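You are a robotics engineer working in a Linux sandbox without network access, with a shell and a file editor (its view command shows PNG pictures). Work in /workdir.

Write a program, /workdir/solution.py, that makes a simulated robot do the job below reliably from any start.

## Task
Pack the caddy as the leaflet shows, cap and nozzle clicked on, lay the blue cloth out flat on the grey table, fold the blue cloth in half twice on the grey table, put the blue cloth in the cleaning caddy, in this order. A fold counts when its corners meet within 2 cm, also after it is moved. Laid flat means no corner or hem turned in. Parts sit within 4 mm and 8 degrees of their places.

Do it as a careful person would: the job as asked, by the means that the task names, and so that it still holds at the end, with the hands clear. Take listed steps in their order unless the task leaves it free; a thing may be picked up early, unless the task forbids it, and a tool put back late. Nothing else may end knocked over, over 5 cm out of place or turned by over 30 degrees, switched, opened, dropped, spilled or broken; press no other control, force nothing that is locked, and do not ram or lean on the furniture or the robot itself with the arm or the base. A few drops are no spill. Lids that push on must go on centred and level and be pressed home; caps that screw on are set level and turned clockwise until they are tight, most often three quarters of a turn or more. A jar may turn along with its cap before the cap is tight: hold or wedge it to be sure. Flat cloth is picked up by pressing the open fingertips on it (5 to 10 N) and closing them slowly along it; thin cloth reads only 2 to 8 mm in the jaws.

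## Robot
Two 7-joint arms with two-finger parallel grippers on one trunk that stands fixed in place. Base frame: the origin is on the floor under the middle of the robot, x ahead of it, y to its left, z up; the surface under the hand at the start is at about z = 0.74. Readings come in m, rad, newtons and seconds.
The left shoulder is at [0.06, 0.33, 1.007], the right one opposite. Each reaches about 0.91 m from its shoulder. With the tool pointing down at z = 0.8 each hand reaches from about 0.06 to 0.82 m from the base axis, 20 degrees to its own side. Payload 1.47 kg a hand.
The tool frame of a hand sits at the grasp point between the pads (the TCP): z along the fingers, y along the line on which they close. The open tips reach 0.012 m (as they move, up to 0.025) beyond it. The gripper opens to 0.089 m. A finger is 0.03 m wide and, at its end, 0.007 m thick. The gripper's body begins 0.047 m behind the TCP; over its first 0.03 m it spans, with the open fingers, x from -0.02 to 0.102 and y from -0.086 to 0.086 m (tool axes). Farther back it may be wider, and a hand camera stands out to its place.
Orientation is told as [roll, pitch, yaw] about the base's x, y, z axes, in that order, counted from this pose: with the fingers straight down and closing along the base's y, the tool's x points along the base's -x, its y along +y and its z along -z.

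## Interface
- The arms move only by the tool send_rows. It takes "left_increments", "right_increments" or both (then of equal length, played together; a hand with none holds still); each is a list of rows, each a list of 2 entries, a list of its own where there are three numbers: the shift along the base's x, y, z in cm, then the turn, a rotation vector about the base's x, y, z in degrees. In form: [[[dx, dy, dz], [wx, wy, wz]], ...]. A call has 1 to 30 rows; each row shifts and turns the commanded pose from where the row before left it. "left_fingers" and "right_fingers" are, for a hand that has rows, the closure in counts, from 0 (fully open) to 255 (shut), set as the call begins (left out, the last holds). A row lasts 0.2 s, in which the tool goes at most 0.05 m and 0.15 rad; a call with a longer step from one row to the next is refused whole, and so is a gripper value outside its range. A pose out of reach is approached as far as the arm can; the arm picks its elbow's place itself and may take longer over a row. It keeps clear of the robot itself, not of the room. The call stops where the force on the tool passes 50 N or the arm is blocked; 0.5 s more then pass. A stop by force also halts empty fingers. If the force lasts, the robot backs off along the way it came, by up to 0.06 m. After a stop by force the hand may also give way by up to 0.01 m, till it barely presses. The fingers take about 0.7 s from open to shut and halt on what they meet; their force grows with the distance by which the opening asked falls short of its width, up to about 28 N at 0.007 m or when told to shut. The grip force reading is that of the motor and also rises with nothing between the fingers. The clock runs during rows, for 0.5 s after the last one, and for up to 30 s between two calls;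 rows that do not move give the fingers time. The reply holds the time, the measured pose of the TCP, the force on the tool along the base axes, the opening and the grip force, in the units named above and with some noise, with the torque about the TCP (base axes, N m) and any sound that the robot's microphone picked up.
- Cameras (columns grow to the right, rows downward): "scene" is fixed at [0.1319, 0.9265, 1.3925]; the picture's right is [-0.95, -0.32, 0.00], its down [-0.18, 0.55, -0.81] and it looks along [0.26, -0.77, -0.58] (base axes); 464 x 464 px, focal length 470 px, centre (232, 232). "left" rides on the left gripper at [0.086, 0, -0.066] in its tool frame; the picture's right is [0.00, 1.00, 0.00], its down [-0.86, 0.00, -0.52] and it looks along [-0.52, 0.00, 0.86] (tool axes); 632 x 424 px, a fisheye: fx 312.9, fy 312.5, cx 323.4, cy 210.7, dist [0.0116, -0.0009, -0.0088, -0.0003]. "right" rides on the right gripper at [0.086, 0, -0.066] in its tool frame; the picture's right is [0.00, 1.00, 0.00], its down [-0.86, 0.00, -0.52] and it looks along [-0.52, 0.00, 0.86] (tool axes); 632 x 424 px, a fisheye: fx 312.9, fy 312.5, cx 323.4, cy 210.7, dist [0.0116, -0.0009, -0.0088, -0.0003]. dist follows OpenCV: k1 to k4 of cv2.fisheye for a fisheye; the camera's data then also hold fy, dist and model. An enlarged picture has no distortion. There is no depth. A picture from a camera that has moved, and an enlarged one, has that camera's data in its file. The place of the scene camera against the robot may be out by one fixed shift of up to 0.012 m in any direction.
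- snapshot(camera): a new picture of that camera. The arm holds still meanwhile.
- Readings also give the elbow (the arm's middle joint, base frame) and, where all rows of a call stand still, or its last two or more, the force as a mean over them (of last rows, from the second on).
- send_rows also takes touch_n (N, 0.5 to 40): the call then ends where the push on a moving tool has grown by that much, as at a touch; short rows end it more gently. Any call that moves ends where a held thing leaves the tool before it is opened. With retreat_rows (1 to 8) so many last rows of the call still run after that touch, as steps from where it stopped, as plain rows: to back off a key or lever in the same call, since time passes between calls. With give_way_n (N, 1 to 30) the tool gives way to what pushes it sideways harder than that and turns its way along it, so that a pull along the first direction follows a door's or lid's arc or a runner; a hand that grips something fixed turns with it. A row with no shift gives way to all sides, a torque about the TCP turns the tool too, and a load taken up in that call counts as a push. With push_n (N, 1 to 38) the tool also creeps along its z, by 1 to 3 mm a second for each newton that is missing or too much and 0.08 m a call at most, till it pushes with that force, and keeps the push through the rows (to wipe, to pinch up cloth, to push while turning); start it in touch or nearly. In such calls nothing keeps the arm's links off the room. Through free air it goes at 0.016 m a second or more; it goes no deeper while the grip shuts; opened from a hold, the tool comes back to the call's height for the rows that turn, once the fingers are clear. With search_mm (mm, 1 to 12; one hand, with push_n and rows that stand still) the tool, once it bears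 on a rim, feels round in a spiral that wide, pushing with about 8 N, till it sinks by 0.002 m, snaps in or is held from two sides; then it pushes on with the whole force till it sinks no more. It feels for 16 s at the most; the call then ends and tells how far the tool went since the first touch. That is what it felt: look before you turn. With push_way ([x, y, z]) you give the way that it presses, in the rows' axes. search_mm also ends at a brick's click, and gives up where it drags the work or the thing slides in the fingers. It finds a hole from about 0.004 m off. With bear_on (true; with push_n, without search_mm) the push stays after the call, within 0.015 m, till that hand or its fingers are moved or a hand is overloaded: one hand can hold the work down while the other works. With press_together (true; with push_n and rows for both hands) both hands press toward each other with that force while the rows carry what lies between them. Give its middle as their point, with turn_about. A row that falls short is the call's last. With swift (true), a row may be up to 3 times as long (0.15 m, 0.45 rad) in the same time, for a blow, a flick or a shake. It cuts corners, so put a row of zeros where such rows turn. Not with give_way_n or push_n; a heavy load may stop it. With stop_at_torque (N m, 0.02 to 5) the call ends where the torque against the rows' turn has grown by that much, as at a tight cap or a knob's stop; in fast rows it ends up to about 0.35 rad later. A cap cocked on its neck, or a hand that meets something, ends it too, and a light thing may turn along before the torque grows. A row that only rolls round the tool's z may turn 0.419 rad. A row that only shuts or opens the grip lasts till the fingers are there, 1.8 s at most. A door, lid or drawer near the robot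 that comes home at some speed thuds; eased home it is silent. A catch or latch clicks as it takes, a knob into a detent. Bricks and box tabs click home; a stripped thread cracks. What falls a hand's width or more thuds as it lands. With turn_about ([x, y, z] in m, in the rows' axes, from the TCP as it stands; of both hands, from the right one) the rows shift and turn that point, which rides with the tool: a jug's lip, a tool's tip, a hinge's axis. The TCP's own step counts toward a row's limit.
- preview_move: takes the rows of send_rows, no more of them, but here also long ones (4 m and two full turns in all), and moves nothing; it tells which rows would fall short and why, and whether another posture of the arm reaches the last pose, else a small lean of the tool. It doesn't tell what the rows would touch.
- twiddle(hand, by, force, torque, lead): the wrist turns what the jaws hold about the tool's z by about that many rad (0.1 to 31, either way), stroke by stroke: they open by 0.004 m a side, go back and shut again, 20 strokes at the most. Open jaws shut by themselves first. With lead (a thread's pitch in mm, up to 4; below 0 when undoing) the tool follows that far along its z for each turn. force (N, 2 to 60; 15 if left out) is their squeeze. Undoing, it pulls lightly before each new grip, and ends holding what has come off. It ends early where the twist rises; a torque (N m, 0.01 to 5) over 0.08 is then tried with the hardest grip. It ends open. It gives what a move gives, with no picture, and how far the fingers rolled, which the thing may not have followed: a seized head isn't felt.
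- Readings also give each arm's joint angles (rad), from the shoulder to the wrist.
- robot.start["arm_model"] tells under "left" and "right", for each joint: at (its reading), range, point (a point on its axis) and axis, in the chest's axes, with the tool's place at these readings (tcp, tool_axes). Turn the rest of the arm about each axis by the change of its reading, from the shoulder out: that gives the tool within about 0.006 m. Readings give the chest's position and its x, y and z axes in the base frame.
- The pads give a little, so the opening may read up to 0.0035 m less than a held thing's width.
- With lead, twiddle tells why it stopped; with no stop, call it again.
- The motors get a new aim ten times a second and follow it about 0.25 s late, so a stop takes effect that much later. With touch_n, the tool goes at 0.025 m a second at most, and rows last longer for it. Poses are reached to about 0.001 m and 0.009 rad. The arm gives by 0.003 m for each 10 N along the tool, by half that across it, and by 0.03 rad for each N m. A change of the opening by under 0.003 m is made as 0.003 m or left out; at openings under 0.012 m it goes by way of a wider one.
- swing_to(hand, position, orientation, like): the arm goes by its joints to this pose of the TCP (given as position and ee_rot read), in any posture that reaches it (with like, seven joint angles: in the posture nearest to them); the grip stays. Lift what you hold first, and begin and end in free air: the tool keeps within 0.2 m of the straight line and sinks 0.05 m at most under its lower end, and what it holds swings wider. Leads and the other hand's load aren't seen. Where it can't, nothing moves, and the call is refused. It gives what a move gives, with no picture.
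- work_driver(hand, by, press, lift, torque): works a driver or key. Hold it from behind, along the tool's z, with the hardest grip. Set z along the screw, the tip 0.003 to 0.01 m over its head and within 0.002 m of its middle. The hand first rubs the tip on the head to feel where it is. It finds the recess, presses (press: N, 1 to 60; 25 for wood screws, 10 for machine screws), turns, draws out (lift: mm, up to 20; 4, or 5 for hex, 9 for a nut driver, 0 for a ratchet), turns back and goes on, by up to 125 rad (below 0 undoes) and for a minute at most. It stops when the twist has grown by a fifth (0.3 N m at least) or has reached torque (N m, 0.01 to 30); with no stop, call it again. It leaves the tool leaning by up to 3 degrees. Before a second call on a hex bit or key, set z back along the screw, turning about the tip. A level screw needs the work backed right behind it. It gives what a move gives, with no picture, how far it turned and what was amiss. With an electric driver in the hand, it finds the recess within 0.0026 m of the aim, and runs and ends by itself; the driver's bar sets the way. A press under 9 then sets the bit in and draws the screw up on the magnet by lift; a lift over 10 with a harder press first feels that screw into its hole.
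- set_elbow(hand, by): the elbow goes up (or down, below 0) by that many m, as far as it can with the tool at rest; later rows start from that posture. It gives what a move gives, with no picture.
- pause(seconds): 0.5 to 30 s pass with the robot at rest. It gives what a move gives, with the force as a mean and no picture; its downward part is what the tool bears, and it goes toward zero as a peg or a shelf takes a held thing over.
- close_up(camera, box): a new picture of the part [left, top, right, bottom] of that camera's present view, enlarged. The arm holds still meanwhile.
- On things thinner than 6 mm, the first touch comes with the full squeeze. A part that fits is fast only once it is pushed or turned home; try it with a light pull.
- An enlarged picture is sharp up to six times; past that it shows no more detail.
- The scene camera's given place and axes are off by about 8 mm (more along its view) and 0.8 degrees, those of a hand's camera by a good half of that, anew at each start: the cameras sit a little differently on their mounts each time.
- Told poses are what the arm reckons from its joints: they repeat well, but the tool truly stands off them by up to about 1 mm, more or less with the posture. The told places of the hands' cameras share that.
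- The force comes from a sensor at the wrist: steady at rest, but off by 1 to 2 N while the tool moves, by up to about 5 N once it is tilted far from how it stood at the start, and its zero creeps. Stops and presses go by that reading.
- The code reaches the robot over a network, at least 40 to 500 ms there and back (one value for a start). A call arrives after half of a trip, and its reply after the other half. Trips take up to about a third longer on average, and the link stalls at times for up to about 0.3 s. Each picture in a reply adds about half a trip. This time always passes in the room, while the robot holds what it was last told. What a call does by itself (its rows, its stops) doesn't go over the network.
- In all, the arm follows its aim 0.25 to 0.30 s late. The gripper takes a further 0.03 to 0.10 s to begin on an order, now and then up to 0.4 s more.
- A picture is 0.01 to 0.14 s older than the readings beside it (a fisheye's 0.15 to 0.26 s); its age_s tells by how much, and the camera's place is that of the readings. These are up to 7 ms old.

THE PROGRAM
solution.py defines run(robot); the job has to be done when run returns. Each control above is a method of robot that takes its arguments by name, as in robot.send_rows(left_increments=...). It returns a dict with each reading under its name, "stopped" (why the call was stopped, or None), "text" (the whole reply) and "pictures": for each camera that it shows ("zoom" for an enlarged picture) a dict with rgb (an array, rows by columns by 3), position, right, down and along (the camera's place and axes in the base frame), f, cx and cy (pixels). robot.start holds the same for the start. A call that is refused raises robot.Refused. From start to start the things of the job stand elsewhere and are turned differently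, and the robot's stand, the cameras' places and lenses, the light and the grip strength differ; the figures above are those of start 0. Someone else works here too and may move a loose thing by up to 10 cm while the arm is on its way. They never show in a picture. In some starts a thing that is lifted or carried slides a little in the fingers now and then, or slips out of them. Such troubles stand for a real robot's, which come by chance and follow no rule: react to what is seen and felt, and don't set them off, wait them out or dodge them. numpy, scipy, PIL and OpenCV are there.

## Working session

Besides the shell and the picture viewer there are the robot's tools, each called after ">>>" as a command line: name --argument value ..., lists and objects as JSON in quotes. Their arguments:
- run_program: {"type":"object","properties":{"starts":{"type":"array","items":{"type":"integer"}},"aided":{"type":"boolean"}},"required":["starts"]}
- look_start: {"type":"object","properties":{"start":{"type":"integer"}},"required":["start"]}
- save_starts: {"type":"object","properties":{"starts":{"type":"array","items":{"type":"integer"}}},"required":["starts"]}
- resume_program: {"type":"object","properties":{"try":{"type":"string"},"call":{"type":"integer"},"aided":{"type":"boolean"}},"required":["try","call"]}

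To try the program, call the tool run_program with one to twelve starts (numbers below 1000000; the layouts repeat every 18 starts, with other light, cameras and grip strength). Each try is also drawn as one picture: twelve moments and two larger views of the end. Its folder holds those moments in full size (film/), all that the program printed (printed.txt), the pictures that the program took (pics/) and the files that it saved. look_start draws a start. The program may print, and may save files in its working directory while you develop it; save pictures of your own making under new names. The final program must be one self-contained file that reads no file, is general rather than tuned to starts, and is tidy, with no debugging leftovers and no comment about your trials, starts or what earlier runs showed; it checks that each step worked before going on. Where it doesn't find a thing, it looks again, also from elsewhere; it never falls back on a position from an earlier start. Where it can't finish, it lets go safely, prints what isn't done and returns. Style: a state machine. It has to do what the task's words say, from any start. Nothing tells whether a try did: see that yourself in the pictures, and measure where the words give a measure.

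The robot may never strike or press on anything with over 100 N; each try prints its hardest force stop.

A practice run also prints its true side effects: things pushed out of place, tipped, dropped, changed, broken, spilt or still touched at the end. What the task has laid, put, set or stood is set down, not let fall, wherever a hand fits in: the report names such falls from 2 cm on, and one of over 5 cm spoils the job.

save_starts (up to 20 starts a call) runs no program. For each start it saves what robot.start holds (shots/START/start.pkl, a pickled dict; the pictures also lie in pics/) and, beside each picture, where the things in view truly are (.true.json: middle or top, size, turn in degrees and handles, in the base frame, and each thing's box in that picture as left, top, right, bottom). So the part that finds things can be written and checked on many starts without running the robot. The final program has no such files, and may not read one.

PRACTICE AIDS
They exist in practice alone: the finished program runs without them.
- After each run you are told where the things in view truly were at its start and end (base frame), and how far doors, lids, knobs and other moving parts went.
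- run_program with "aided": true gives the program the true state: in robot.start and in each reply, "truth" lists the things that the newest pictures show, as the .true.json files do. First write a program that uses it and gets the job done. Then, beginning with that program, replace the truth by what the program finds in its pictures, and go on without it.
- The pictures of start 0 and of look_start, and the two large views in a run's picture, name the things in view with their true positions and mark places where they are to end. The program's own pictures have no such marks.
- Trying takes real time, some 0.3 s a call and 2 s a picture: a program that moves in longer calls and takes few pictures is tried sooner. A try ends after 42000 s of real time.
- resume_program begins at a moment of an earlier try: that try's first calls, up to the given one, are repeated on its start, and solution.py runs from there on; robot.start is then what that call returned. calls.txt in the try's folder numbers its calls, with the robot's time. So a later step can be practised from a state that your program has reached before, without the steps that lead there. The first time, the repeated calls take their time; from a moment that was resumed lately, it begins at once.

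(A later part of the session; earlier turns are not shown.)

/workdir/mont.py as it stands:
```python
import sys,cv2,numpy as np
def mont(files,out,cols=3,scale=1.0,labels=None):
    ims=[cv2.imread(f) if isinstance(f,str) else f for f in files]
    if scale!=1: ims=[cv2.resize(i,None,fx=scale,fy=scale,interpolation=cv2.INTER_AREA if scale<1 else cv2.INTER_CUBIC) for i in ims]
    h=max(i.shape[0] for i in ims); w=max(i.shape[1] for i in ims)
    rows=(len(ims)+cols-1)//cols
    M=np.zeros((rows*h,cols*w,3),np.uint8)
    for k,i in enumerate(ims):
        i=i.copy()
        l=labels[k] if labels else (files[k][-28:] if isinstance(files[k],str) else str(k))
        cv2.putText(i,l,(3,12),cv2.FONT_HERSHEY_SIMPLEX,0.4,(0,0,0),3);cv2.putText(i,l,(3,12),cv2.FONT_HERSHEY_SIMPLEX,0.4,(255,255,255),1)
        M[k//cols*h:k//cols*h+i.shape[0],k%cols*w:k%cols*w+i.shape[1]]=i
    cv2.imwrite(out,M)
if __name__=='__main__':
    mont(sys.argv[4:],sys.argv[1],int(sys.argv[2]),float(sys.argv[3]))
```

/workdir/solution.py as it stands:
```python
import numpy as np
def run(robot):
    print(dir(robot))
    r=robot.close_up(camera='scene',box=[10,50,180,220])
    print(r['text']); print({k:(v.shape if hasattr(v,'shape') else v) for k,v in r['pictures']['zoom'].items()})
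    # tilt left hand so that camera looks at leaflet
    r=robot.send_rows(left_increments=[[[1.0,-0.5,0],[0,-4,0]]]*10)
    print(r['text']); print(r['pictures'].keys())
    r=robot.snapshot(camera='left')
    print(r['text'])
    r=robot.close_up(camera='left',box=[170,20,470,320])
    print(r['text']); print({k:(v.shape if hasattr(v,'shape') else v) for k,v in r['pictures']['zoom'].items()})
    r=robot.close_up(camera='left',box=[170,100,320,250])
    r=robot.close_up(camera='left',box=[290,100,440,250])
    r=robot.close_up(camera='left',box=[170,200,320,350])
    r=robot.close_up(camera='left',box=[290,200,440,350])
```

```bash
cd /workdir; ls -R runs/003_start0; cat runs/003_start0/calls.txt; head -c 600 runs/003_start0/printed.txt; python3 - <<'E'
import json
for s in (0,18,36,1,19,37,2,20,38):
    d={}
    for c in ('scene','left','right'):
        for t in json.load(open(f'shots/{s}/pics/000_{c}.true.json'))['things']:
            d[t['name']+('_top' if 'top' in t else '')]=t
    print(s,[(n[:8],d[n]['centre'],d[n].get('yaw'),d[n].get('tilt')) for n in ('cleaning caddy','screen spray','blower nozzle','blue cloth')], d['grey table_top']['top'])
    print('   ',json.load(open(f'shots/{s}/pics/000_scene.json'))['position'],json.load(open(f'shots/{s}/pics/000_left.json')))
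E
python3 mont.py v/a.png 3 0.8 runs/003_start0/pics/*.png
```

```text
runs/003_start0:
calls.txt
film
film.png
pics
printed.txt
solution.py

runs/003_start0/film:
00_0s.png
01_0s.png
02_0s.png
03_0s.png
04_0s.png
05_0s.png
06_4s.png
07_4s.png
08_4s.png
09_4s.png
10_4s.png
11_4s.png

runs/003_start0/pics:
000_left.json
000_left.png
000_right.json
000_right.png
000_scene.json
000_scene.png
001_zoom.json
001_zoom.png
003_left.json
003_left.png
004_zoom.json
004_zoom.png
005_zoom.json
005_zoom.png
006_zoom.json
006_zoom.png
007_zoom.json
007_zoom.png
008_zoom.json
008_zoom.png
1 0.1 s close_up
2 2.8 s send_rows
3 2.9 s snapshot
4 3.0 s close_up
5 3.2 s close_up
6 3.4 s close_up
7 3.5 s close_up
8 3.7 s close_up
['Refused', '__class__', '__copy__', '__deepcopy__', '__delattr__', '__dict__', '__dir__', '__doc__', '__eq__', '__firstlineno__', '__format__', '__ge__', '__getattr__', '__getattribute__', '__getstate__', '__gt__', '__hash__', '__init__', '__init_subclass__', '__le__', '__lt__', '__module__', '__ne__', '__new__', '__reduce__', '__reduce_ex__', '__repr__', '__setattr__', '__sizeof__', '__static_attributes__', '__str__', '__subclasshook__', '__weakref__', '_answer', '_n', 'start']
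2.73 times; it has an f, cx and cy of its own
{'position': (3,), 'right': (3,), 'down': (3,), 'along': (3,), 'f': 10 [('cleaning', [0.472, -0.429, 0.755], 90.0, 0), ('screen s', [0.522, 0.172, 0.758], -156.0, 90), ('blower n', [0.436, 0.308, 0.764], -93.0, 100), ('blue clo', [0.446, -0.007, 0.761], None, None)] [0.595, -0.085, 0.74]
    [0.1319, 0.9265, 1.3925] {'position': [0.2939, 0.0939, 1.1246], 'right': [-0.0004, 1.0, 0.0008], 'down': [0.8564, -0.0001, 0.5164], 'along': [0.5164, 0.0009, -0.8564], 'f': 312.9, 'cx': 323.4, 'cy': 210.7, 'fy': 312.5, 'dist': [0.0116, -0.0009, -0.0088, -0.0003], 'model': 'fisheye', 'age_s': 0.213}
18 [('cleaning', [0.472, -0.429, 0.755], 90.0, 0), ('screen s', [0.522, 0.172, 0.758], -156.0, 90), ('blower n', [0.436, 0.308, 0.764], -93.0, 100), ('blue clo', [0.446, -0.007, 0.761], None, None)] [0.595, -0.085, 0.74]
    [0.3119, 0.8546, 1.6109] {'position': [0.3727, 0.0574, 1.0698], 'right': [-0.0002, 1.0, 0.0002], 'down': [0.8547, 0.0001, 0.5192], 'along': [0.5192, 0.0003, -0.8547], 'f': 312.9, 'cx': 323.4, 'cy': 210.7, 'fy': 312.5, 'dist': [0.0116, -0.0009, -0.0088, -0.0003], 'model': 'fisheye', 'age_s': 0.202}
36 [('cleaning', [0.472, -0.429, 0.755], 90.0, 0), ('screen s', [0.522, 0.172, 0.758], -156.0, 90), ('blower n', [0.436, 0.308, 0.764], -93.0, 100), ('blue clo', [0.446, -0.007, 0.761], None, None)] [0.595, -0.085, 0.74]
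    [0.0207, 0.8154, 1.498] {'position': [0.364, 0.1059, 1.1087], 'right': [-0.0017, 1.0, -0.0023], 'down': [0.855, 0.0025, 0.5186], 'along': [0.5186, -0.0011, -0.855], 'f': 312.9, 'cx': 323.4, 'cy': 210.7, 'fy': 312.5, 'dist': [0.0116, -0.0009, -0.0088, -0.0003], 'model': 'fisheye', 'age_s': 0.26}
1 [('cleaning', [0.453, -0.323, 0.755], -135.0, 0), ('screen s', [0.612, 0.462, 0.759], 4.0, 90), ('blower n', [0.346, 0.393, 0.746], 98.0, 100), ('blue clo', [0.441, 0.025, 0.761], None, None)] [0.595, 0.015, 0.74]
    [0.0934, 0.9487, 1.4898] {'position': [0.353, 0.145, 1.1148], 'right': [-0.001, 1.0, -0.0004], 'down': [0.8566, 0.0011, 0.5159], 'along': [0.516, 0.0002, -0.8566], 'f': 312.9, 'cx': 323.4, 'cy': 210.7, 'fy': 312.5, 'dist': [0.0116, -0.0009, -0.0088, -0.0003], 'model': 'fisheye', 'age_s': 0.233}
19 [('cleaning', [0.453, -0.323, 0.755], -135.0, 0), ('screen s', [0.612, 0.462, 0.759], 4.0, 90), ('blower n', [0.346, 0.393, 0.746], 98.0, 100), ('blue clo', [0.441, 0.025, 0.761], None, None)] [0.595, 0.015, 0.74]
    [-0.0887, 0.9607, 1.243] {'position': [0.3434, 0.1721, 1.067], 'right': [0.0006, 1.0, 0.0013], 'down': [0.8556, -0.0012, 0.5177], 'along': [0.5177, 0.0008, -0.8556], 'f': 312.9, 'cx': 323.4, 'cy': 210.7, 'fy': 312.5, 'dist': [0.0116, -0.0009, -0.0088, -0.0003], 'model': 'fisheye', 'age_s': 0.244}
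37 [('cleaning', [0.453, -0.323, 0.755], -135.0, 0), ('screen s', [0.612, 0.462, 0.759], 4.0, 90), ('blower n', [0.346, 0.393, 0.746], 98.0, 100), ('blue clo', [0.441, 0.025, 0.761], None, None)] [0.595, 0.015, 0.74]
    [0.1779, 0.2521, 2.018] {'position': [0.3436, 0.1706, 1.1304], 'right': [-0.0004, 1.0, -0.0007], 'down': [0.8552, 0.0007, 0.5182], 'along': [0.5182, -0.0003, -0.8552], 'f': 312.9, 'cx': 323.4, 'cy': 210.7, 'fy': 312.5, 'dist': [0.0116, -0.0009, -0.0088, -0.0003], 'model': 'fisheye', 'age_s': 0.236}
2 [('cleaning', [0.472, -0.366, 0.755], 159.0, 0), ('screen s', [0.449, 0.275, 0.811], -51.0, 0), ('blower n', [0.335, 0.322, 0.764], 75.0, 100), ('blue clo', [0.444, -0.023, 0.762], None, None)] [0.595, -0.085, 0.74]
    [-0.0417, 0.9967, 1.1209] {'position': [0.3593, 0.1241, 1.075], 'right': [0.0003, 1.0, 0.0003], 'down': [0.8559, -0.0004, 0.5172], 'along': [0.5172, 0.0001, -0.8559], 'f': 312.9, 'cx': 323.4, 'cy': 210.7, 'fy': 312.5, 'dist': [0.0116, -0.0009, -0.0088, -0.0003], 'model': 'fisheye', 'age_s': 0.227}
20 [('cleaning', [0.472, -0.366, 0.755], 159.0, 0), ('screen s', [0.449, 0.275, 0.811], -51.0, 0), ('blower n', [0.335, 0.322, 0.764], 75.0, 100), ('blue clo', [0.444, -0.023, 0.762], None, None)] [0.595, -0.085, 0.74]
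    [0.1362, 0.6628, 1.8158] {'position': [0.3654, 0.1108, 1.101], 'right': [-0.0009, 1.0, -0.0004], 'down': [0.8565, 0.0009, 0.5162], 'along': [0.5162, 0.0002, -0.8565], 'f': 312.9, 'cx': 323.4, 'cy': 210.7, 'fy': 312.5, 'dist': [0.0116, -0.0009, -0.0088, -0.0003], 'model': 'fisheye', 'age_s': 0.168}
38 [('cleaning', [0.472, -0.366, 0.755], 159.0, 0), ('screen s', [0.449, 0.275, 0.811], -51.0, 0), ('blower n', [0.335, 0.322, 0.764], 75.0, 100), ('blue clo', [0.444, -0.023, 0.762], None, None)] [0.595, -0.085, 0.74]
    [0.1279, 0.8554, 1.6082] {'position': [0.3004, 0.061, 1.1491], 'right': [-0.0008, 1.0, 0.001], 'down': [0.856, 0.0002, 0.517], 'along': [0.517, 0.0013, -0.856], 'f': 312.9, 'cx': 323.4, 'cy': 210.7, 'fy': 312.5, 'dist': [0.0116, -0.0009, -0.0088, -0.0003], 'model': 'fisheye', 'age_s': 0.218}
```

View /workdir/v/a.png

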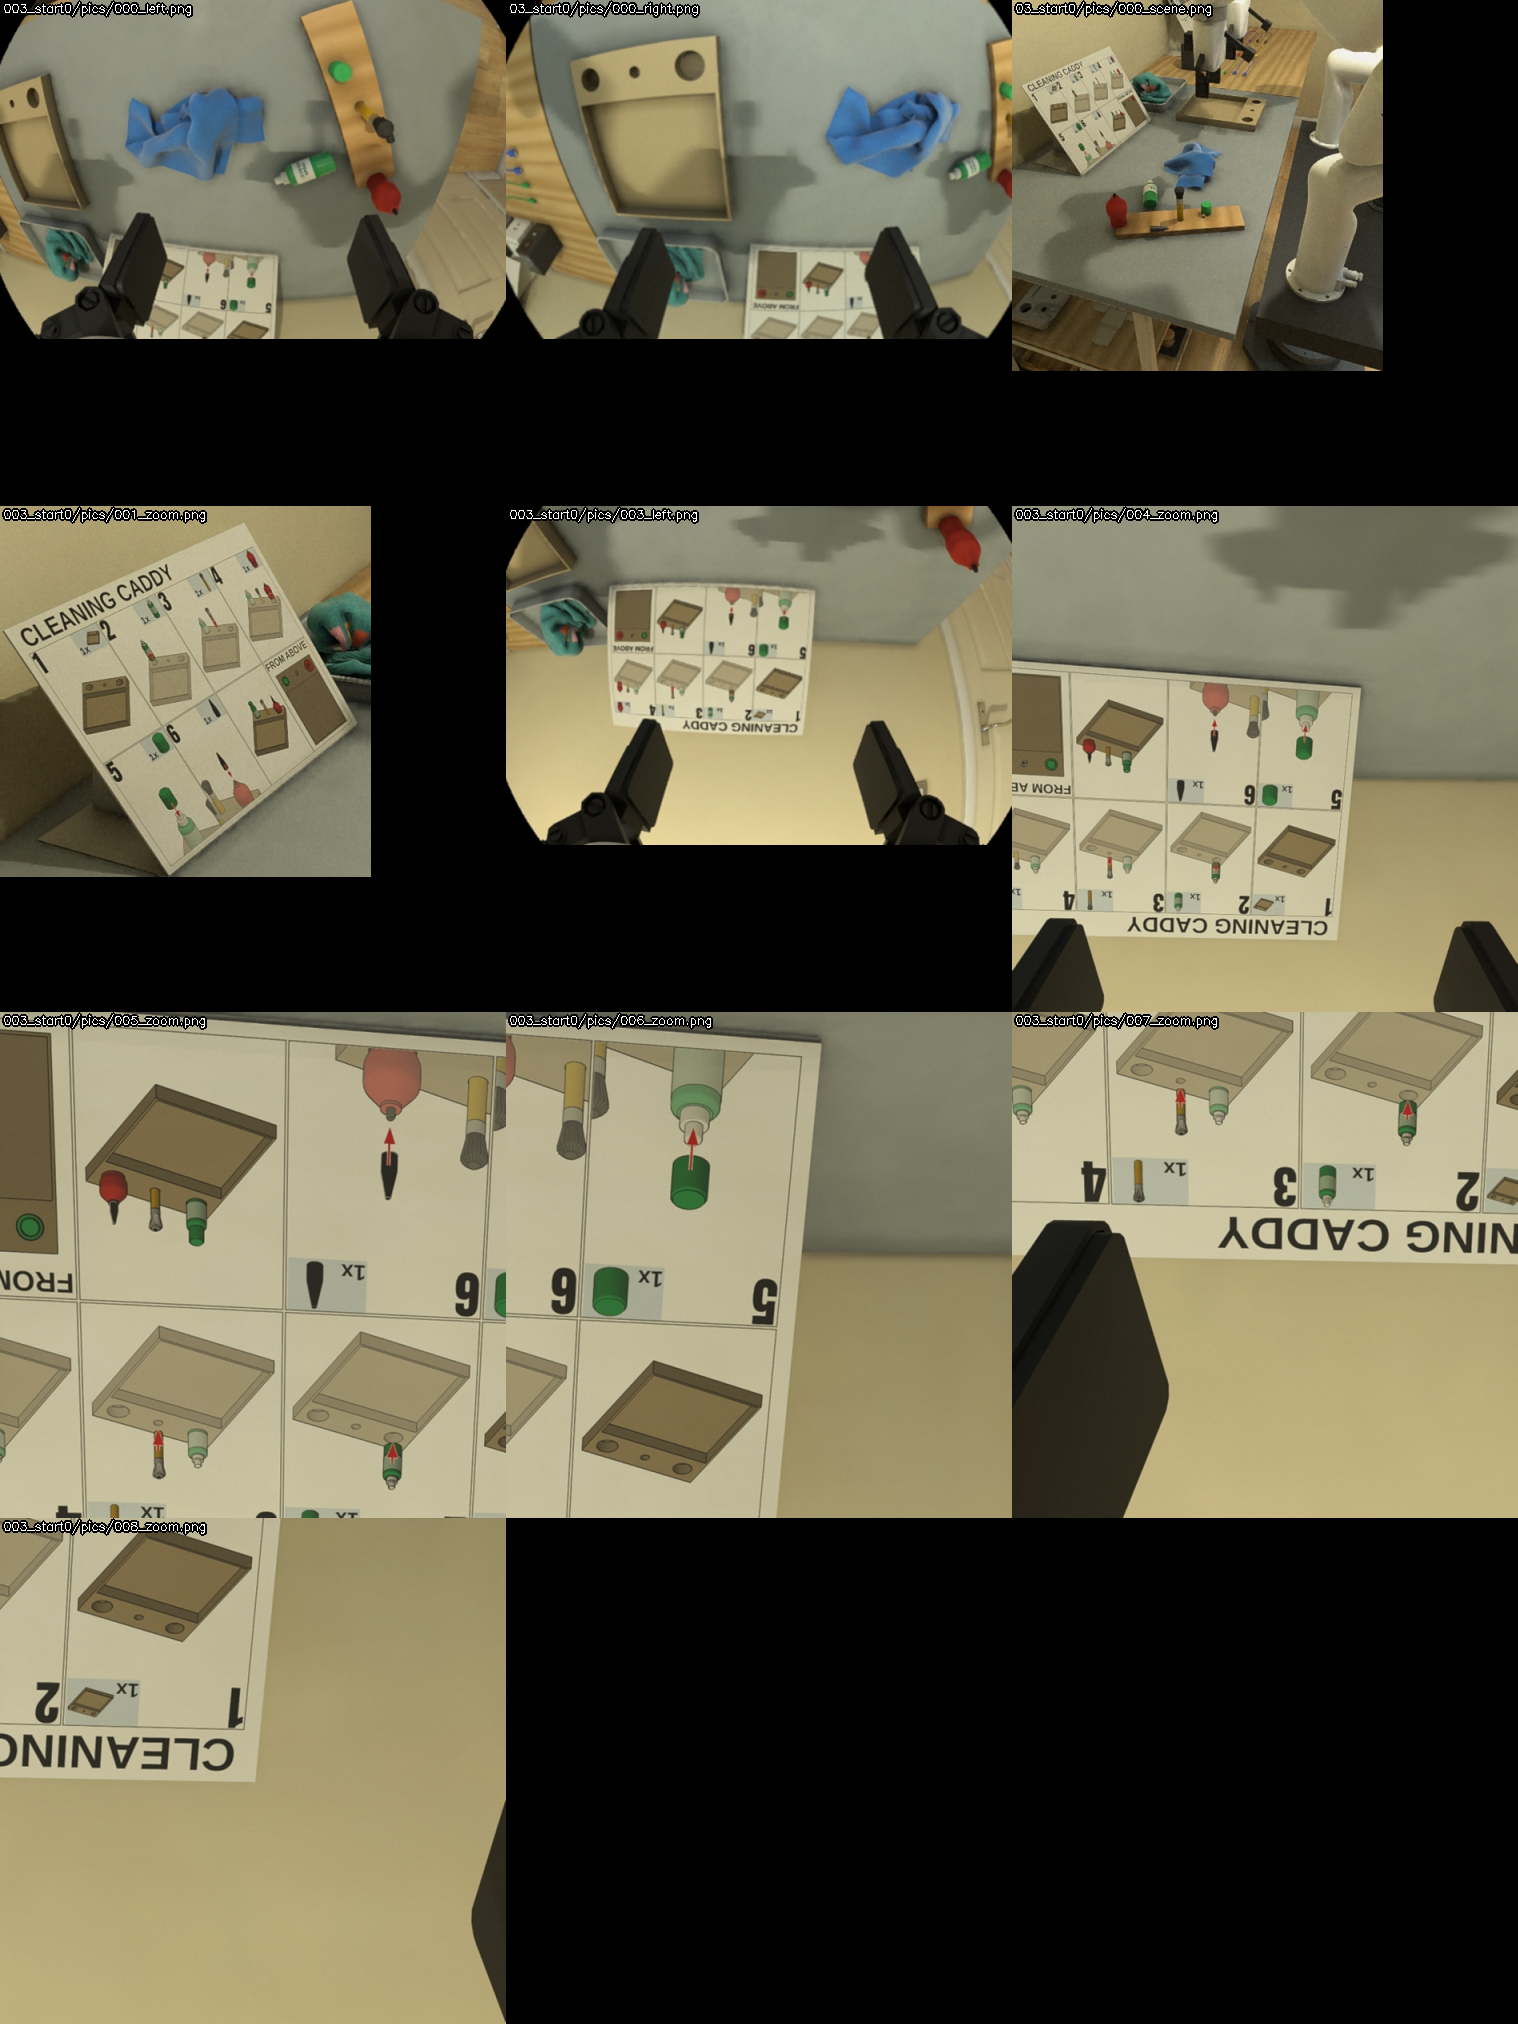

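```bash
cd /workdir; cat runs/003_start0/pics/00[345]*.json; mkdir -p src exp; cat > src/xlib.py <<'E'
import numpy as np, cv2, time, pickle
from scipy.spatial.transform import Rotation as Rot
np.set_printoptions(precision=4,suppress=True,linewidth=200)
R0=np.diag([-1.,1.,-1.])
def rot_of(ee): return Rot.from_euler('xyz',ee).as_matrix()@R0
def ee_of(R): return Rot.from_matrix(R@R0).as_euler('xyz')
def rv(v): return Rot.from_rotvec(v).as_matrix()
def down(yaw=0,pitch=0,roll=0): return rot_of(np.radians([roll,pitch,yaw]))
class X:
    def __init__(s,robot):
        s.r=robot; s.last=robot.start; s.n=0; s.log=[]; s.t0=time.time()
    def call(s,name,**k):
        t=time.time()
        r=getattr(s.r,name)(**k); s.n+=1
        if 'left_position' in r: s.last=r
        s.rep=r
        s.log.append((s.n,name,{a:b for a,b in r.items() if a!='pictures'}))
        if r.get('stopped'): print('  #',s.n,name,'STOP',r['stopped'])
        return r
    def pose(s,h): return np.array(s.last[h+'_position']),rot_of(s.last[h+'_ee_rot'])
    def rows(s,h,p,R,v=0.04,w=0.13,n=None):
        p0,Ra=s.pose(h)
        d=np.zeros(3) if p is None else np.array(p,float)-p0
        a=np.zeros(3) if R is None else Rot.from_matrix(R@Ra.T).as_rotvec()
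        return d,a,max(1,int(np.ceil(max(np.linalg.norm(d)/v,np.linalg.norm(a)/w))))
    def move(s,L=None,Rr=None,v=0.04,w=0.13,lf=None,rf=None,hold=0,**k):
        g={}
        if L is not None: g['left']=s.rows('left',L[0],L[1],v,w)
        if Rr is not None: g['right']=s.rows('right',Rr[0],Rr[1],v,w)
        n=max(x[2] for x in g.values())
        rows={h:[[list(map(float,x[0]*100/n)),list(map(float,np.degrees(x[1])/n))]]*n+[[[0,0,0],[0,0,0]]]*hold for h,x in g.items()}
        for i in range(0,n+hold,30):
            a={h+'_increments':r[i:i+30] for h,r in rows.items()}
            if lf is not None: a['left_fingers']=int(lf)
            if rf is not None: a['right_fingers']=int(rf)
            r=s.call('send_rows',**a,**k)
            if r['stopped']: break
        return r
    def go(s,h,p=None,R=None,f=None,**k):
        return s.move(L=(p,R),lf=f,**k) if h=='left' else s.move(Rr=(p,R),rf=f,**k)
    def by(s,h,d,**k): return s.go(h,s.pose(h)[0]+np.array(d,float),**k)
    def show(s,h,tag=''):
        r=s.last; print(f"#{s.n} t={r['time_s']} {tag}",h,r[h+'_position'],r[h+'_ee_rot'],'F',r[h+'_force'],'gap',r[h+'_finger_gap'],'gf',r[h+'_grip_force'],'real %.0f'%(time.time()-s.t0))
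    def truth(s,name,r=None):
        r=r or s.rep
        t=r.get('truth'); 
        if isinstance(t,dict): t=t.get('things',t)
        for x in t or []:
            if x['name']==name and 'centre' in x: return x
    def snap(s,c): return s.call('snapshot',camera=c)['pictures'][c]
    def zoom(s,c,box): return s.call('close_up',camera=c,box=[int(b) for b in box])['pictures']['zoom']
    def zoom_at(s,h,P,half=80):
        p,R=s.pose(h); c=p+R@np.array([0.0865,0,-0.0655]); ax=np.array([[0,1,0],[-.856,0,-.517],[-.517,0,.856]])@R.T
        q=ax@(np.array(P)-c); rr=np.hypot(q[0],q[1]); th=np.arctan2(rr,q[2]); u=np.array([323.4,210.7])+312.9*th*q[:2]/max(rr,1e-9)
        u=np.clip(u,[half,half],[632-half,424-half])
        return s.zoom(h,[u[0]-half,u[1]-half,u[0]+half,u[1]+half])
    def save(s): pickle.dump(s.log,open('log.pkl','wb'))
E
cat > mk.sh <<'E'
#!/bin/bash
cat /workdir/src/xlib.py "$@" > /workdir/solution.py
E
chmod +x mk.sh
cat > exp/e1.py <<'E'
def run(robot):
    x=X(robot)
    print(robot.start['truth'])
    t={n:x.truth(n,robot.start) for n in ['screen spray','air blower','spray cap','blower nozzle','keyboard brush','cleaning caddy','blue cloth']}
    x.move(L=([0.52,0.172,0.90],down(0)),Rr=([0.42,-0.429,0.95],down(0,25)));x.show('left');x.show('right')
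    x.zoom_at('left',t['screen spray']['centre'],110)
    x.zoom_at('right',[0.355,-0.429,0.77],200)
    x.zoom_at('right',[0.355,-0.345,0.77],55)
    x.zoom_at('right',[0.355,-0.429,0.77],55)
    x.zoom_at('right',[0.355,-0.515,0.77],55)
    x.go('left',[0.436,0.32,0.91],down(0));x.show('left')
    x.zoom_at('left',t['blower nozzle']['centre'],55)
    x.zoom_at('left',t['air blower']['centre'],110)
    x.zoom_at('left',t['spray cap']['centre'],55)
    x.zoom_at('left',t['keyboard brush']['centre'],140)
    x.go('left',[0.446,0,0.95],down(0));x.show('left')
    x.zoom_at('left',t['blue cloth']['centre'],200)
    x.go('left',[0.446,0.03,0.85],down(0));x.show('left')
    r=x.go('left',[0.446,0.03,0.765],None,touch_n=5);x.show('left');print(r['text'])
    x.go('left',None,f=255);x.show('left')
    x.go('left',[0.446,0.03,1.15],None);x.show('left')
    x.snap('scene');print(x.truth('blue cloth'))
    x.snap('left');x.show('left')
    x.call('pause',seconds=5);x.show('left')
    x.save()
E
./mk.sh exp/e1.py
```

```text
{"position": [0.3718, 0.0439, 1.054], "right": [-0.0001, 1.0, -0.0001], "down": [0.3251, 0.0001, 0.9457], "along": [0.9457, 0.0, -0.3251], "f": 312.9, "cx": 323.4, "cy": 210.7, "fy": 312.5, "dist": [0.0116, -0.0009, -0.0088, -0.0003], "model": "fisheye", "age_s": 0.237}{"position": [0.3718, 0.0439, 1.0541], "right": [-0.0001, 1.0, -0.0004], "down": [0.3249, 0.0004, 0.9458], "along": [0.9458, -0.0001, -0.3249], "f": 525.1, "cx": 324.5, "cy": 413.7, "age_s": 0.23}{"position": [0.3718, 0.0439, 1.0542], "right": [-0.0001, 1.0, -0.0006], "down": [0.325, 0.0006, 0.9458], "along": [0.9458, -0.0001, -0.325], "f": 1155.7, "cx": 644.2, "cy": 469.4, "age_s": 0.223}
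```

>>> run_program --starts '[0]' --aided true

```text
start 0: the program ran to its end; ended at 26 s after 20 calls; force stops 0; side effects: cc cloth is still touched; picture: runs/005_start0/film.png
truly, at the start (base frame, m): cleaning caddy middle [0.472, -0.429, 0.755], turned 90.0 degrees; screen spray middle [0.522, 0.172, 0.758], turned -156.0 degrees; keyboard brush middle [0.402, 0.252, 0.802], turned -66.0 degrees; air blower middle [0.544, 0.315, 0.805], turned 124.0 degrees; spray cap middle [0.347, 0.208, 0.773], turned 173.0 degrees; blower nozzle middle [0.436, 0.308, 0.764], turned -93.0 degrees; blue cloth middle [0.446, -0.007, 0.761], its own corners [[0.474, 0.104, 0.741], [0.386, -0.002, 0.741], [0.39, -0.12, 0.741], [0.54, 0.032, 0.744]], 24% lying open; grey table top [0.595, -0.085, 0.74], turned 90.0 degrees; cleaning caddy top [0.508, -0.429, 0.745], turned 90.0 degrees; parts board middle [0.402, 0.252, 0.753], turned -66.0 degrees
truly, at the end (base frame, m): cleaning caddy middle [0.472, -0.429, 0.755], turned 90.0 degrees; screen spray middle [0.522, 0.172, 0.758], turned -156.0 degrees; keyboard brush middle [0.402, 0.252, 0.802], turned -66.0 degrees; air blower middle [0.544, 0.315, 0.805], turned 124.0 degrees; spray cap middle [0.347, 0.208, 0.773], turned 173.0 degrees; blower nozzle middle [0.436, 0.308, 0.764], turned -93.0 degrees; blue cloth middle [0.434, 0.023, 1.093], its own corners [[0.47, 0.049, 1.085], [0.374, 0.078, 1.019], [0.446, 0.018, 0.925], [0.503, 0.054, 1.074]], 11% lying open; grey table top [0.595, -0.085, 0.74], turned 90.0 degrees; cleaning caddy top [0.508, -0.429, 0.745], turned 90.0 degrees; teal t-shirt middle [0.813, -0.485, 0.776], its own corners (two of the hem, then the upper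 outer ends) [[0.734, -0.49, 0.745], [0.806, -0.482, 0.745], [0.863, -0.584, 0.745], [0.758, -0.409, 0.745]], the middle of its top edge [0.897, -0.508, 0.749], 20% lying open; returns basket middle [0.81, -0.495, 0.76], turned -90.0 degrees
44]], 'lies_open': 0.24}, {'name': 'grey table', 'top': [0.595, -0.085, 0.74], 'size': [1.19, 0.79], 'yaw': 90.0}, {'name': 'cleaning caddy', 'top': [0.508, -0.429, 0.745], 'size': [0.236, 0.228], 'yaw': 90.0}, {'name': 'parts board', 'centre': [0.402, 0.252, 0.753], 'size': [0.08, 0.32, 0.027], 'yaw': -66.0, 'tilt': 0, 'foot_top_z': [0.74, 0.767]}]
#1 t=2.6  left [0.5201, 0.1721, 0.8994] [0.0, 0.0, 0.002] F [0.2, -0.3, -0.1] gap 0.0887 gf 0.0 real 8
#1 t=2.6  right [0.4204, -0.4289, 0.95] [0.0, 0.436, 0.0] F [0.5, 0.5, -0.8] gap 0.0887 gf 0.1 real 8
#7 t=5.2  left [0.4355, 0.3195, 0.91] [0.0, 0.0, 0.002] F [-0.1, 0.0, -0.1] gap 0.0887 gf 0.1 real 22
#12 t=8.3  left [0.4467, -0.0008, 0.9493] [0.002, 0.002, -0.004] F [0.2, -0.2, 0.2] gap 0.0887 gf 0.1 real 38
#14 t=9.7  left [0.4459, 0.0315, 0.8501] [0.0, 0.002, -0.004] F [-0.3, 0.1, 0.1] gap 0.0887 gf 0.0 real 44
#15 t=13.8  left [0.4464, 0.0293, 0.7651] [-0.002, 0.002, -0.004] F [-0.2, -0.1, 1.2] gap 0.0887 gf 0.3 real 80
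time_s: 13.8
left_position: [0.4464, 0.0293, 0.7651]
left_ee_rot: [-0.002, 0.002, -0.004]
left_force: [-0.2, -0.1, 1.2]
left_moment: [-0.05, -0.01, 0.01]
left_finger_gap: 0.0887
left_grip_force: 0.3
left_joint angles: [0.817, 0.403, -0.155, 2.166, 0.115, 0.579, -2.567]
left_elbow: [0.1769, 0.2172, 1.2559]
right_position: [0.4205, -0.4285, 0.9506]
right_ee_rot: [0.0, 0.436, 0.0]
right_force: [0.8, 0.3, -0.8]
right_moment: [-0.05, 0.19, 0.05]
right_finger_gap: 0.0887
right_grip_force: 0.0
right_joint angles: [1.58, -0.656, -1.513, 1.967, -0.559, 1.712, -2.85]
right_elbow: [0.1139, -0.5061, 1.2409]
left joints allow a turn about the tool's z of: [1.222, -6.283]
chest position: [0.0, -0.0, 1.0069]
chest axes: [[1.0, 0.0, 0.0], [0.0, 1.0, 0.0], [0.0, 0.0, 1.0]]
#16 t=17.0  left [0.4495, 0.0279, 0.7731] [-0.012, -0.009, 0.002] F [1.3, -1.0, 10.0] gap 0.0119 gf 26.7 real 151
#17 t=19.6  left [0.4422, 0.032, 1.1413] [0.0, -0.002, 0.0] F [0.6, -0.4, -0.5] gap 0.0068 gf 14.8 real 211
{'name': 'blue cloth', 'centre': [0.434, 0.024, 1.093], 'corners': [[0.38, 0.004, 1.05], [0.525, -0.015, 1.065], [0.537, 0.022, 1.085], [0.374, 0.078, 1.02]], 'top_z': 1.183, 'own_corners': [[0.47, 0.049, 1.085], [0.374, 0.078, 1.02], [0.446, 0.021, 0.925], [0.502, 0.054, 1.074]], 'lies_open': 0.11}
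#19 t=19.6  left [0.4422, 0.032, 1.1413] [0.0, -0.002, 0.0] F [0.6, -0.4, -0.5] gap 0.0068 gf 14.8 real 220
#20 t=25.5  left [0.4422, 0.0319, 1.1417] [-0.002, -0.003, -0.002] F [0.3, 0.2, -0.1] gap 0.0068 gf 14.6 real 324
```

```bash
cd /workdir; d=$(ls -d runs/* | tail -1); cat $d/printed.txt | cut -c1-400; python3 mont.py v/a.png 4 0.7 $(ls $d/pics/*.png | grep -v 000_)
```

```text
[{'name': 'cleaning caddy', 'centre': [0.472, -0.429, 0.755], 'size': [0.246, 0.31, 0.03], 'yaw': 90.0, 'tilt': 0, 'foot_top_z': [0.74, 0.77]}, {'name': 'screen spray', 'centre': [0.522, 0.172, 0.758], 'size': [0.037, 0.037, 0.107], 'yaw': -156.0, 'tilt': 90, 'foot_top_z': [0.732, 0.784]}, {'name': 'keyboard brush', 'centre': [0.402, 0.252, 0.802], 'size': [0.024, 0.024, 0.114], 'yaw': -66.0, 'til
#1 t=2.6  left [0.5201, 0.1721, 0.8994] [0.0, 0.0, 0.002] F [0.2, -0.3, -0.1] gap 0.0887 gf 0.0 real 8
#1 t=2.6  right [0.4204, -0.4289, 0.95] [0.0, 0.436, 0.0] F [0.5, 0.5, -0.8] gap 0.0887 gf 0.1 real 8
#7 t=5.2  left [0.4355, 0.3195, 0.91] [0.0, 0.0, 0.002] F [-0.1, 0.0, -0.1] gap 0.0887 gf 0.1 real 22
#12 t=8.3  left [0.4467, -0.0008, 0.9493] [0.002, 0.002, -0.004] F [0.2, -0.2, 0.2] gap 0.0887 gf 0.1 real 38
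#14 t=9.7  left [0.4459, 0.0315, 0.8501] [0.0, 0.002, -0.004] F [-0.3, 0.1, 0.1] gap 0.0887 gf 0.0 real 44
#15 t=13.8  left [0.4464, 0.0293, 0.7651] [-0.002, 0.002, -0.004] F [-0.2, -0.1, 1.2] gap 0.0887 gf 0.3 real 80
time_s: 13.8
left_position: [0.4464, 0.0293, 0.7651]
left_ee_rot: [-0.002, 0.002, -0.004]
left_force: [-0.2, -0.1, 1.2]
left_moment: [-0.05, -0.01, 0.01]
left_finger_gap: 0.0887
left_grip_force: 0.3
left_joint angles: [0.817, 0.403, -0.155, 2.166, 0.115, 0.579, -2.567]
left_elbow: [0.1769, 0.2172, 1.2559]
right_position: [0.4205, -0.4285, 0.9506]
right_ee_rot: [0.0, 0.436, 0.0]
right_force: [0.8, 0.3, -0.8]
right_moment: [-0.05, 0.19, 0.05]
right_finger_gap: 0.0887
right_grip_force: 0.0
right_joint angles: [1.58, -0.656, -1.513, 1.967, -0.559, 1.712, -2.85]
right_elbow: [0.1139, -0.5061, 1.2409]
left joints allow a turn about the tool's z of: [1.222, -6.283]
chest position: [0.0, -0.0, 1.0069]
chest axes: [[1.0, 0.0, 0.0], [0.0, 1.0, 0.0], [0.0, 0.0, 1.0]]
#16 t=17.0  left [0.4495, 0.0279, 0.7731] [-0.012, -0.009, 0.002] F [1.3, -1.0, 10.0] gap 0.0119 gf 26.7 real 151
#17 t=19.6  left [0.4422, 0.032, 1.1413] [0.0, -0.002, 0.0] F [0.6, -0.4, -0.5] gap 0.0068 gf 14.8 real 211
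{'name': 'blue cloth', 'centre': [0.434, 0.024, 1.093], 'corners': [[0.38, 0.004, 1.05], [0.525, -0.015, 1.065], [0.537, 0.022, 1.085], [0.374, 0.078, 1.02]], 'top_z': 1.183, 'own_corners': [[0.47, 0.049, 1.085], [0.374, 0.078, 1.02], [0.446, 0.021, 0.925], [0.502, 0.054, 1.074]], 'lies_open': 0.11}
#19 t=19.6  left [0.4422, 0.032, 1.1413] [0.0, -0.002, 0.0] F [0.6, -0.4, -0.5] gap 0.0068 gf 14.8 real 220
#20 t=25.5  left [0.4422, 0.0319, 1.1417] [-0.002, -0.003, -0.002] F [0.3, 0.2, -0.1] gap 0.0068 gf 14.6 real 324
```

View /workdir/v/a.png

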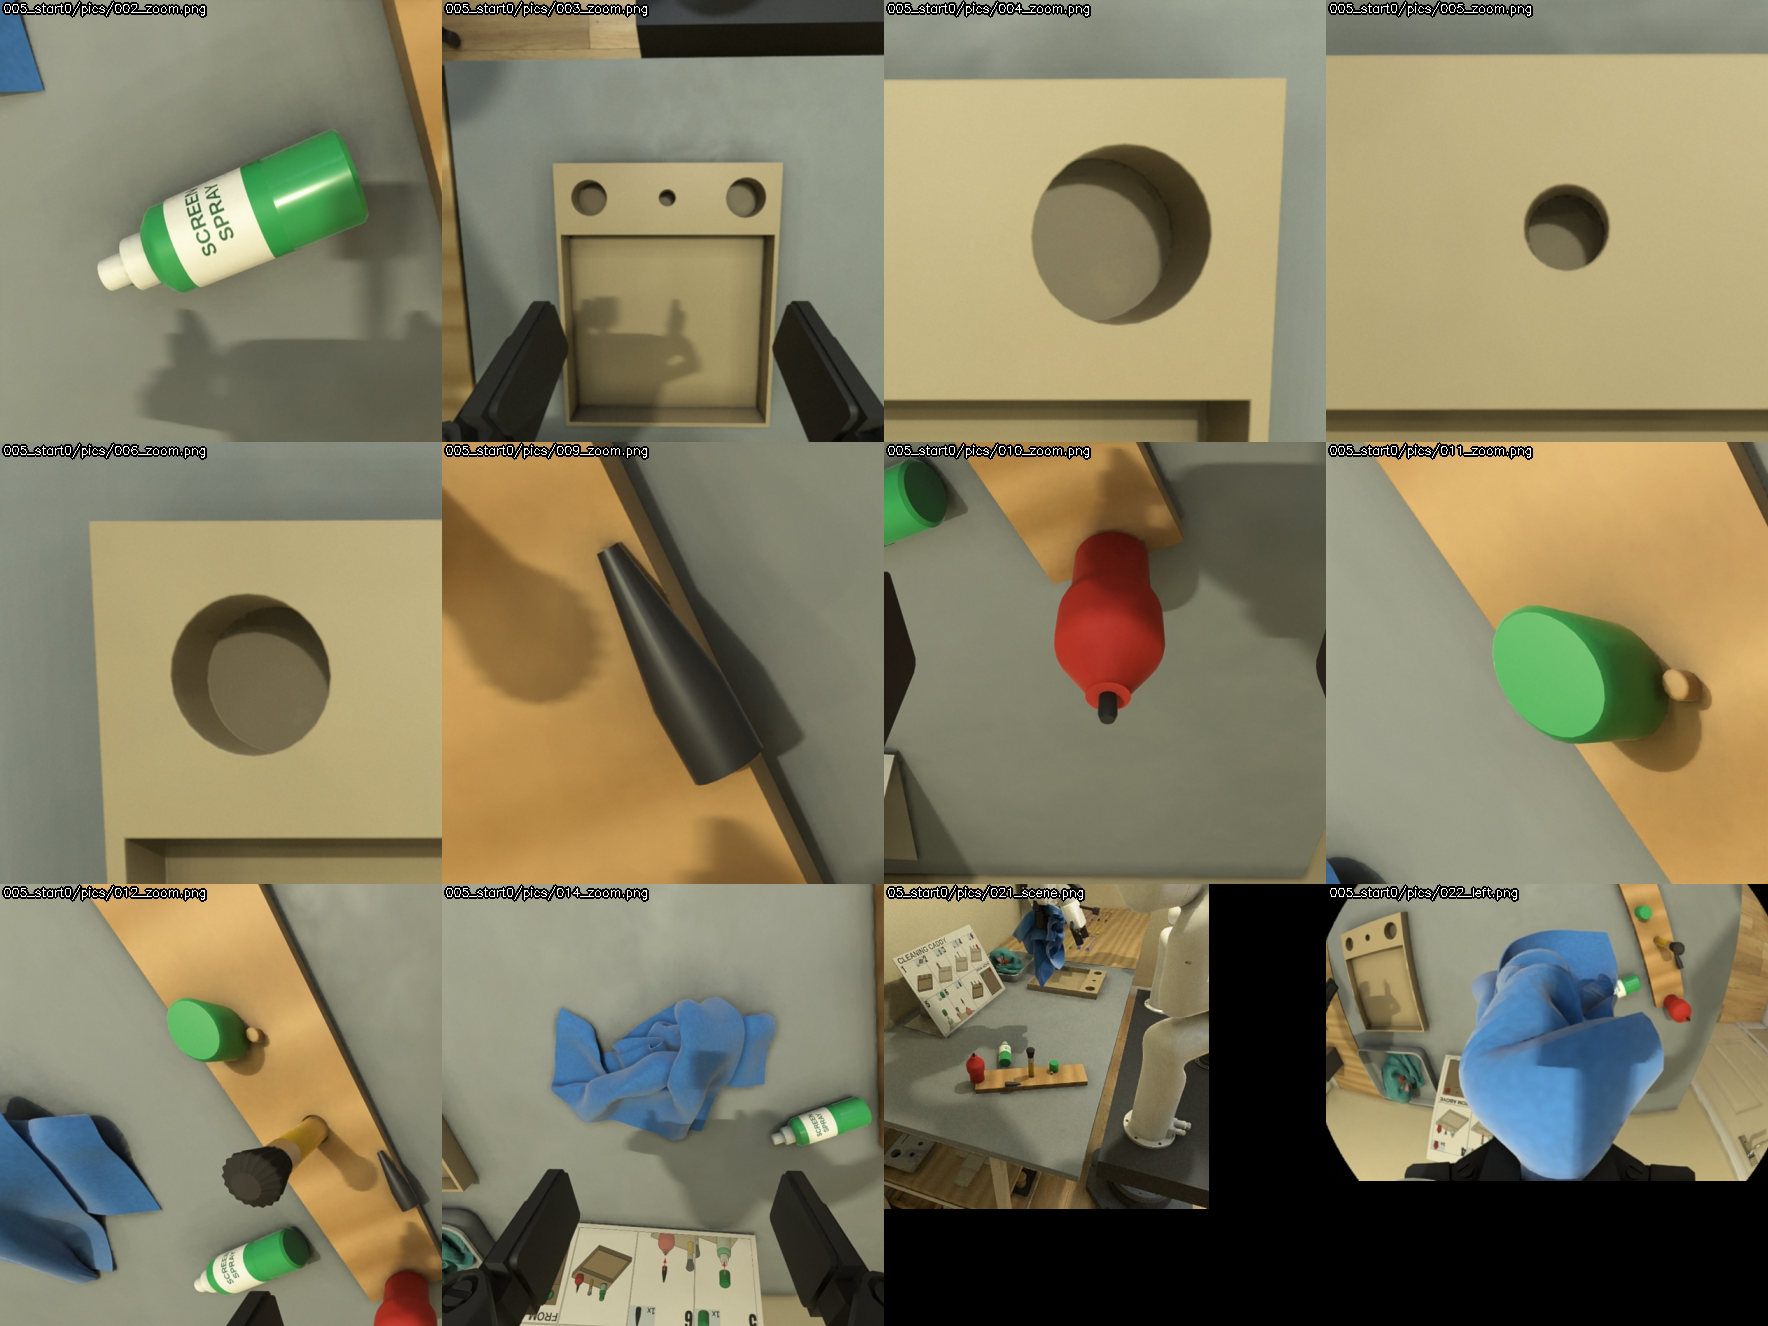

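```bash
cd /workdir; which gcc g++ cc clang; python3 -c "import numba" ; python3 -c "import torch"; python3 -c "import sklearn"; python3 -c "import matplotlib"; python3 --version
cat > src/camx.py <<'E'
import numpy as np, cv2, json
def load(f):
    d=json.load(open(f[:-4]+'.json')); d={k:(np.array(v) if isinstance(v,list) else v) for k,v in d.items()}
    d['rgb']=cv2.imread(f)[:,:,::-1].copy(); return d
def proj(c,P):
    A=np.array([c['right'],c['down'],c['along']]); q=(np.asarray(P,float)-c['position'])@A.T
    if c.get('model')=='fisheye':
        r=np.hypot(q[...,0],q[...,1]); t=np.arctan2(r,q[...,2]); k=c['dist']; td=t*(1+k[0]*t**2+k[1]*t**4+k[2]*t**6+k[3]*t**8)
        s=td/np.maximum(r,1e-9); return np.stack([c['cx']+c['f']*s*q[...,0],c['cy']+c['fy']*s*q[...,1]],-1)
    return np.stack([c['cx']+c['f']*q[...,0]/q[...,2],c['cy']+c['f']*q[...,1]/q[...,2]],-1)
def top(c,x0,x1,y0,y1,z,res):
    X,Y=np.meshgrid(np.arange(x1,x0,-res),np.arange(y1,y0,-res),indexing='ij')
    u=proj(c,np.stack([X,Y,np.full_like(X,z)],-1)).astype(np.float32)
    return cv2.remap(c['rgb'],u[...,0],u[...,1],cv2.INTER_LINEAR)
E
python3 - <<'E'
import sys; sys.path.insert(0,'src')
from camx import *; from mont import mont
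ims=[]
for s in range(18):
    c=load(f'shots/{s}/pics/000_left.png')
    t=[t for t in json.load(open(f'shots/{s}/pics/000_left.true.json'))['things'] if t['name']=='blue cloth']
    if not t: t=[t for t in json.load(open(f'shots/{s}/pics/000_scene.true.json'))['things'] if t['name']=='blue cloth']
    t=t[0]; m=t['centre']; print(s,t['own_corners'])
    im=top(c,m[0]-.15,m[0]+.15,m[1]-.18,m[1]+.18,0.745,0.001)[:,:,::-1].copy()
    for i,p in enumerate(t['own_corners']):
        u=(int((m[1]+.18-p[1])*1000),int((m[0]+.15-p[0])*1000)); cv2.circle(im,u,4,(0,0,255),1); cv2.putText(im,str(i),(u[0]+5,u[1]),0,0.5,(0,255,255),1)
    ims.append(im)
mont(ims,'v/a.png',5)
E
```

```text
Python 3.13.15
0 [[0.474, 0.104, 0.741], [0.386, -0.002, 0.741], [0.39, -0.12, 0.741], [0.54, 0.032, 0.744]]
1 [[0.445, 0.136, 0.741], [0.406, 0.023, 0.741], [0.403, -0.119, 0.741], [0.537, 0.071, 0.742]]
2 [[0.472, 0.076, 0.741], [0.383, -0.019, 0.741], [0.402, -0.145, 0.741], [0.524, 0.034, 0.741]]
3 [[0.404, 0.068, 0.741], [0.307, 0.009, 0.741], [0.276, -0.135, 0.741], [0.471, -0.032, 0.741]]
4 [[0.447, 0.132, 0.741], [0.374, 0.061, 0.741], [0.345, -0.113, 0.741], [0.52, 0.069, 0.742]]
5 [[0.491, 0.197, 0.741], [0.421, 0.1, 0.741], [0.368, -0.042, 0.741], [0.555, 0.11, 0.742]]
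6 [[0.434, 0.034, 0.741], [0.351, -0.059, 0.741], [0.374, -0.185, 0.741], [0.496, -0.016, 0.741]]
7 [[0.514, 0.082, 0.741], [0.456, -0.024, 0.741], [0.409, -0.156, 0.741], [0.592, 0.017, 0.744]]
8 [[0.477, 0.078, 0.741], [0.372, 0.005, 0.741], [0.369, -0.109, 0.741], [0.568, 0.027, 0.746]]
9 [[0.452, 0.169, 0.741], [0.358, 0.083, 0.741], [0.358, -0.044, 0.741], [0.514, 0.126, 0.742]]
10 [[0.474, 0.15, 0.741], [0.4, 0.071, 0.741], [0.377, -0.086, 0.741], [0.559, 0.046, 0.745]]
11 [[0.395, 0.085, 0.741], [0.307, 0.003, 0.741], [0.332, -0.136, 0.741], [0.456, 0.043, 0.741]]
12 [[0.51, 0.071, 0.741], [0.452, -0.034, 0.741], [0.469, -0.177, 0.741], [0.566, 0.043, 0.747]]
13 [[0.403, 0.055, 0.741], [0.338, -0.037, 0.741], [0.352, -0.171, 0.741], [0.481, 0.006, 0.741]]
14 [[0.431, 0.231, 0.741], [0.339, 0.173, 0.741], [0.301, 0.052, 0.741], [0.519, 0.174, 0.744]]
15 [[0.506, 0.095, 0.741], [0.416, 0.042, 0.741], [0.382, -0.106, 0.741], [0.585, 0.013, 0.744]]
16 [[0.472, 0.016, 0.741], [0.422, -0.083, 0.741], [0.406, -0.22, 0.741], [0.557, -0.029, 0.742]]
17 [[0.463, 0.032, 0.741], [0.378, -0.064, 0.741], [0.397, -0.206, 0.741], [0.536, -0.008, 0.742]]which: no gcc in (/usr/local/sbin:/usr/local/bin:/usr/sbin:/usr/bin:/sbin:/bin)
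which: no g++ in (/usr/local/sbin:/usr/local/bin:/usr/sbin:/usr/bin:/sbin:/bin)
which: no cc in (/usr/local/sbin:/usr/local/bin:/usr/sbin:/usr/bin:/sbin:/bin)
which: no clang in (/usr/local/sbin:/usr/local/bin:/usr/sbin:/usr/bin:/sbin:/bin)
Traceback (most recent call last):
  File "<string>", line 1, in <module>
    import numba
ModuleNotFoundError: No module named 'numba'
Traceback (most recent call last):
  File "<string>", line 1, in <module>
    import torch
ModuleNotFoundError: No module named 'torch'
Traceback (most recent call last):
  File "<string>", line 1, in <module>
    import sklearn
ModuleNotFoundError: No module named 'sklearn'
Traceback (most recent call last):
  File "<string>", line 1, in <module>
    import matplotlib
ModuleNotFoundError: No module named 'matplotlib'
```

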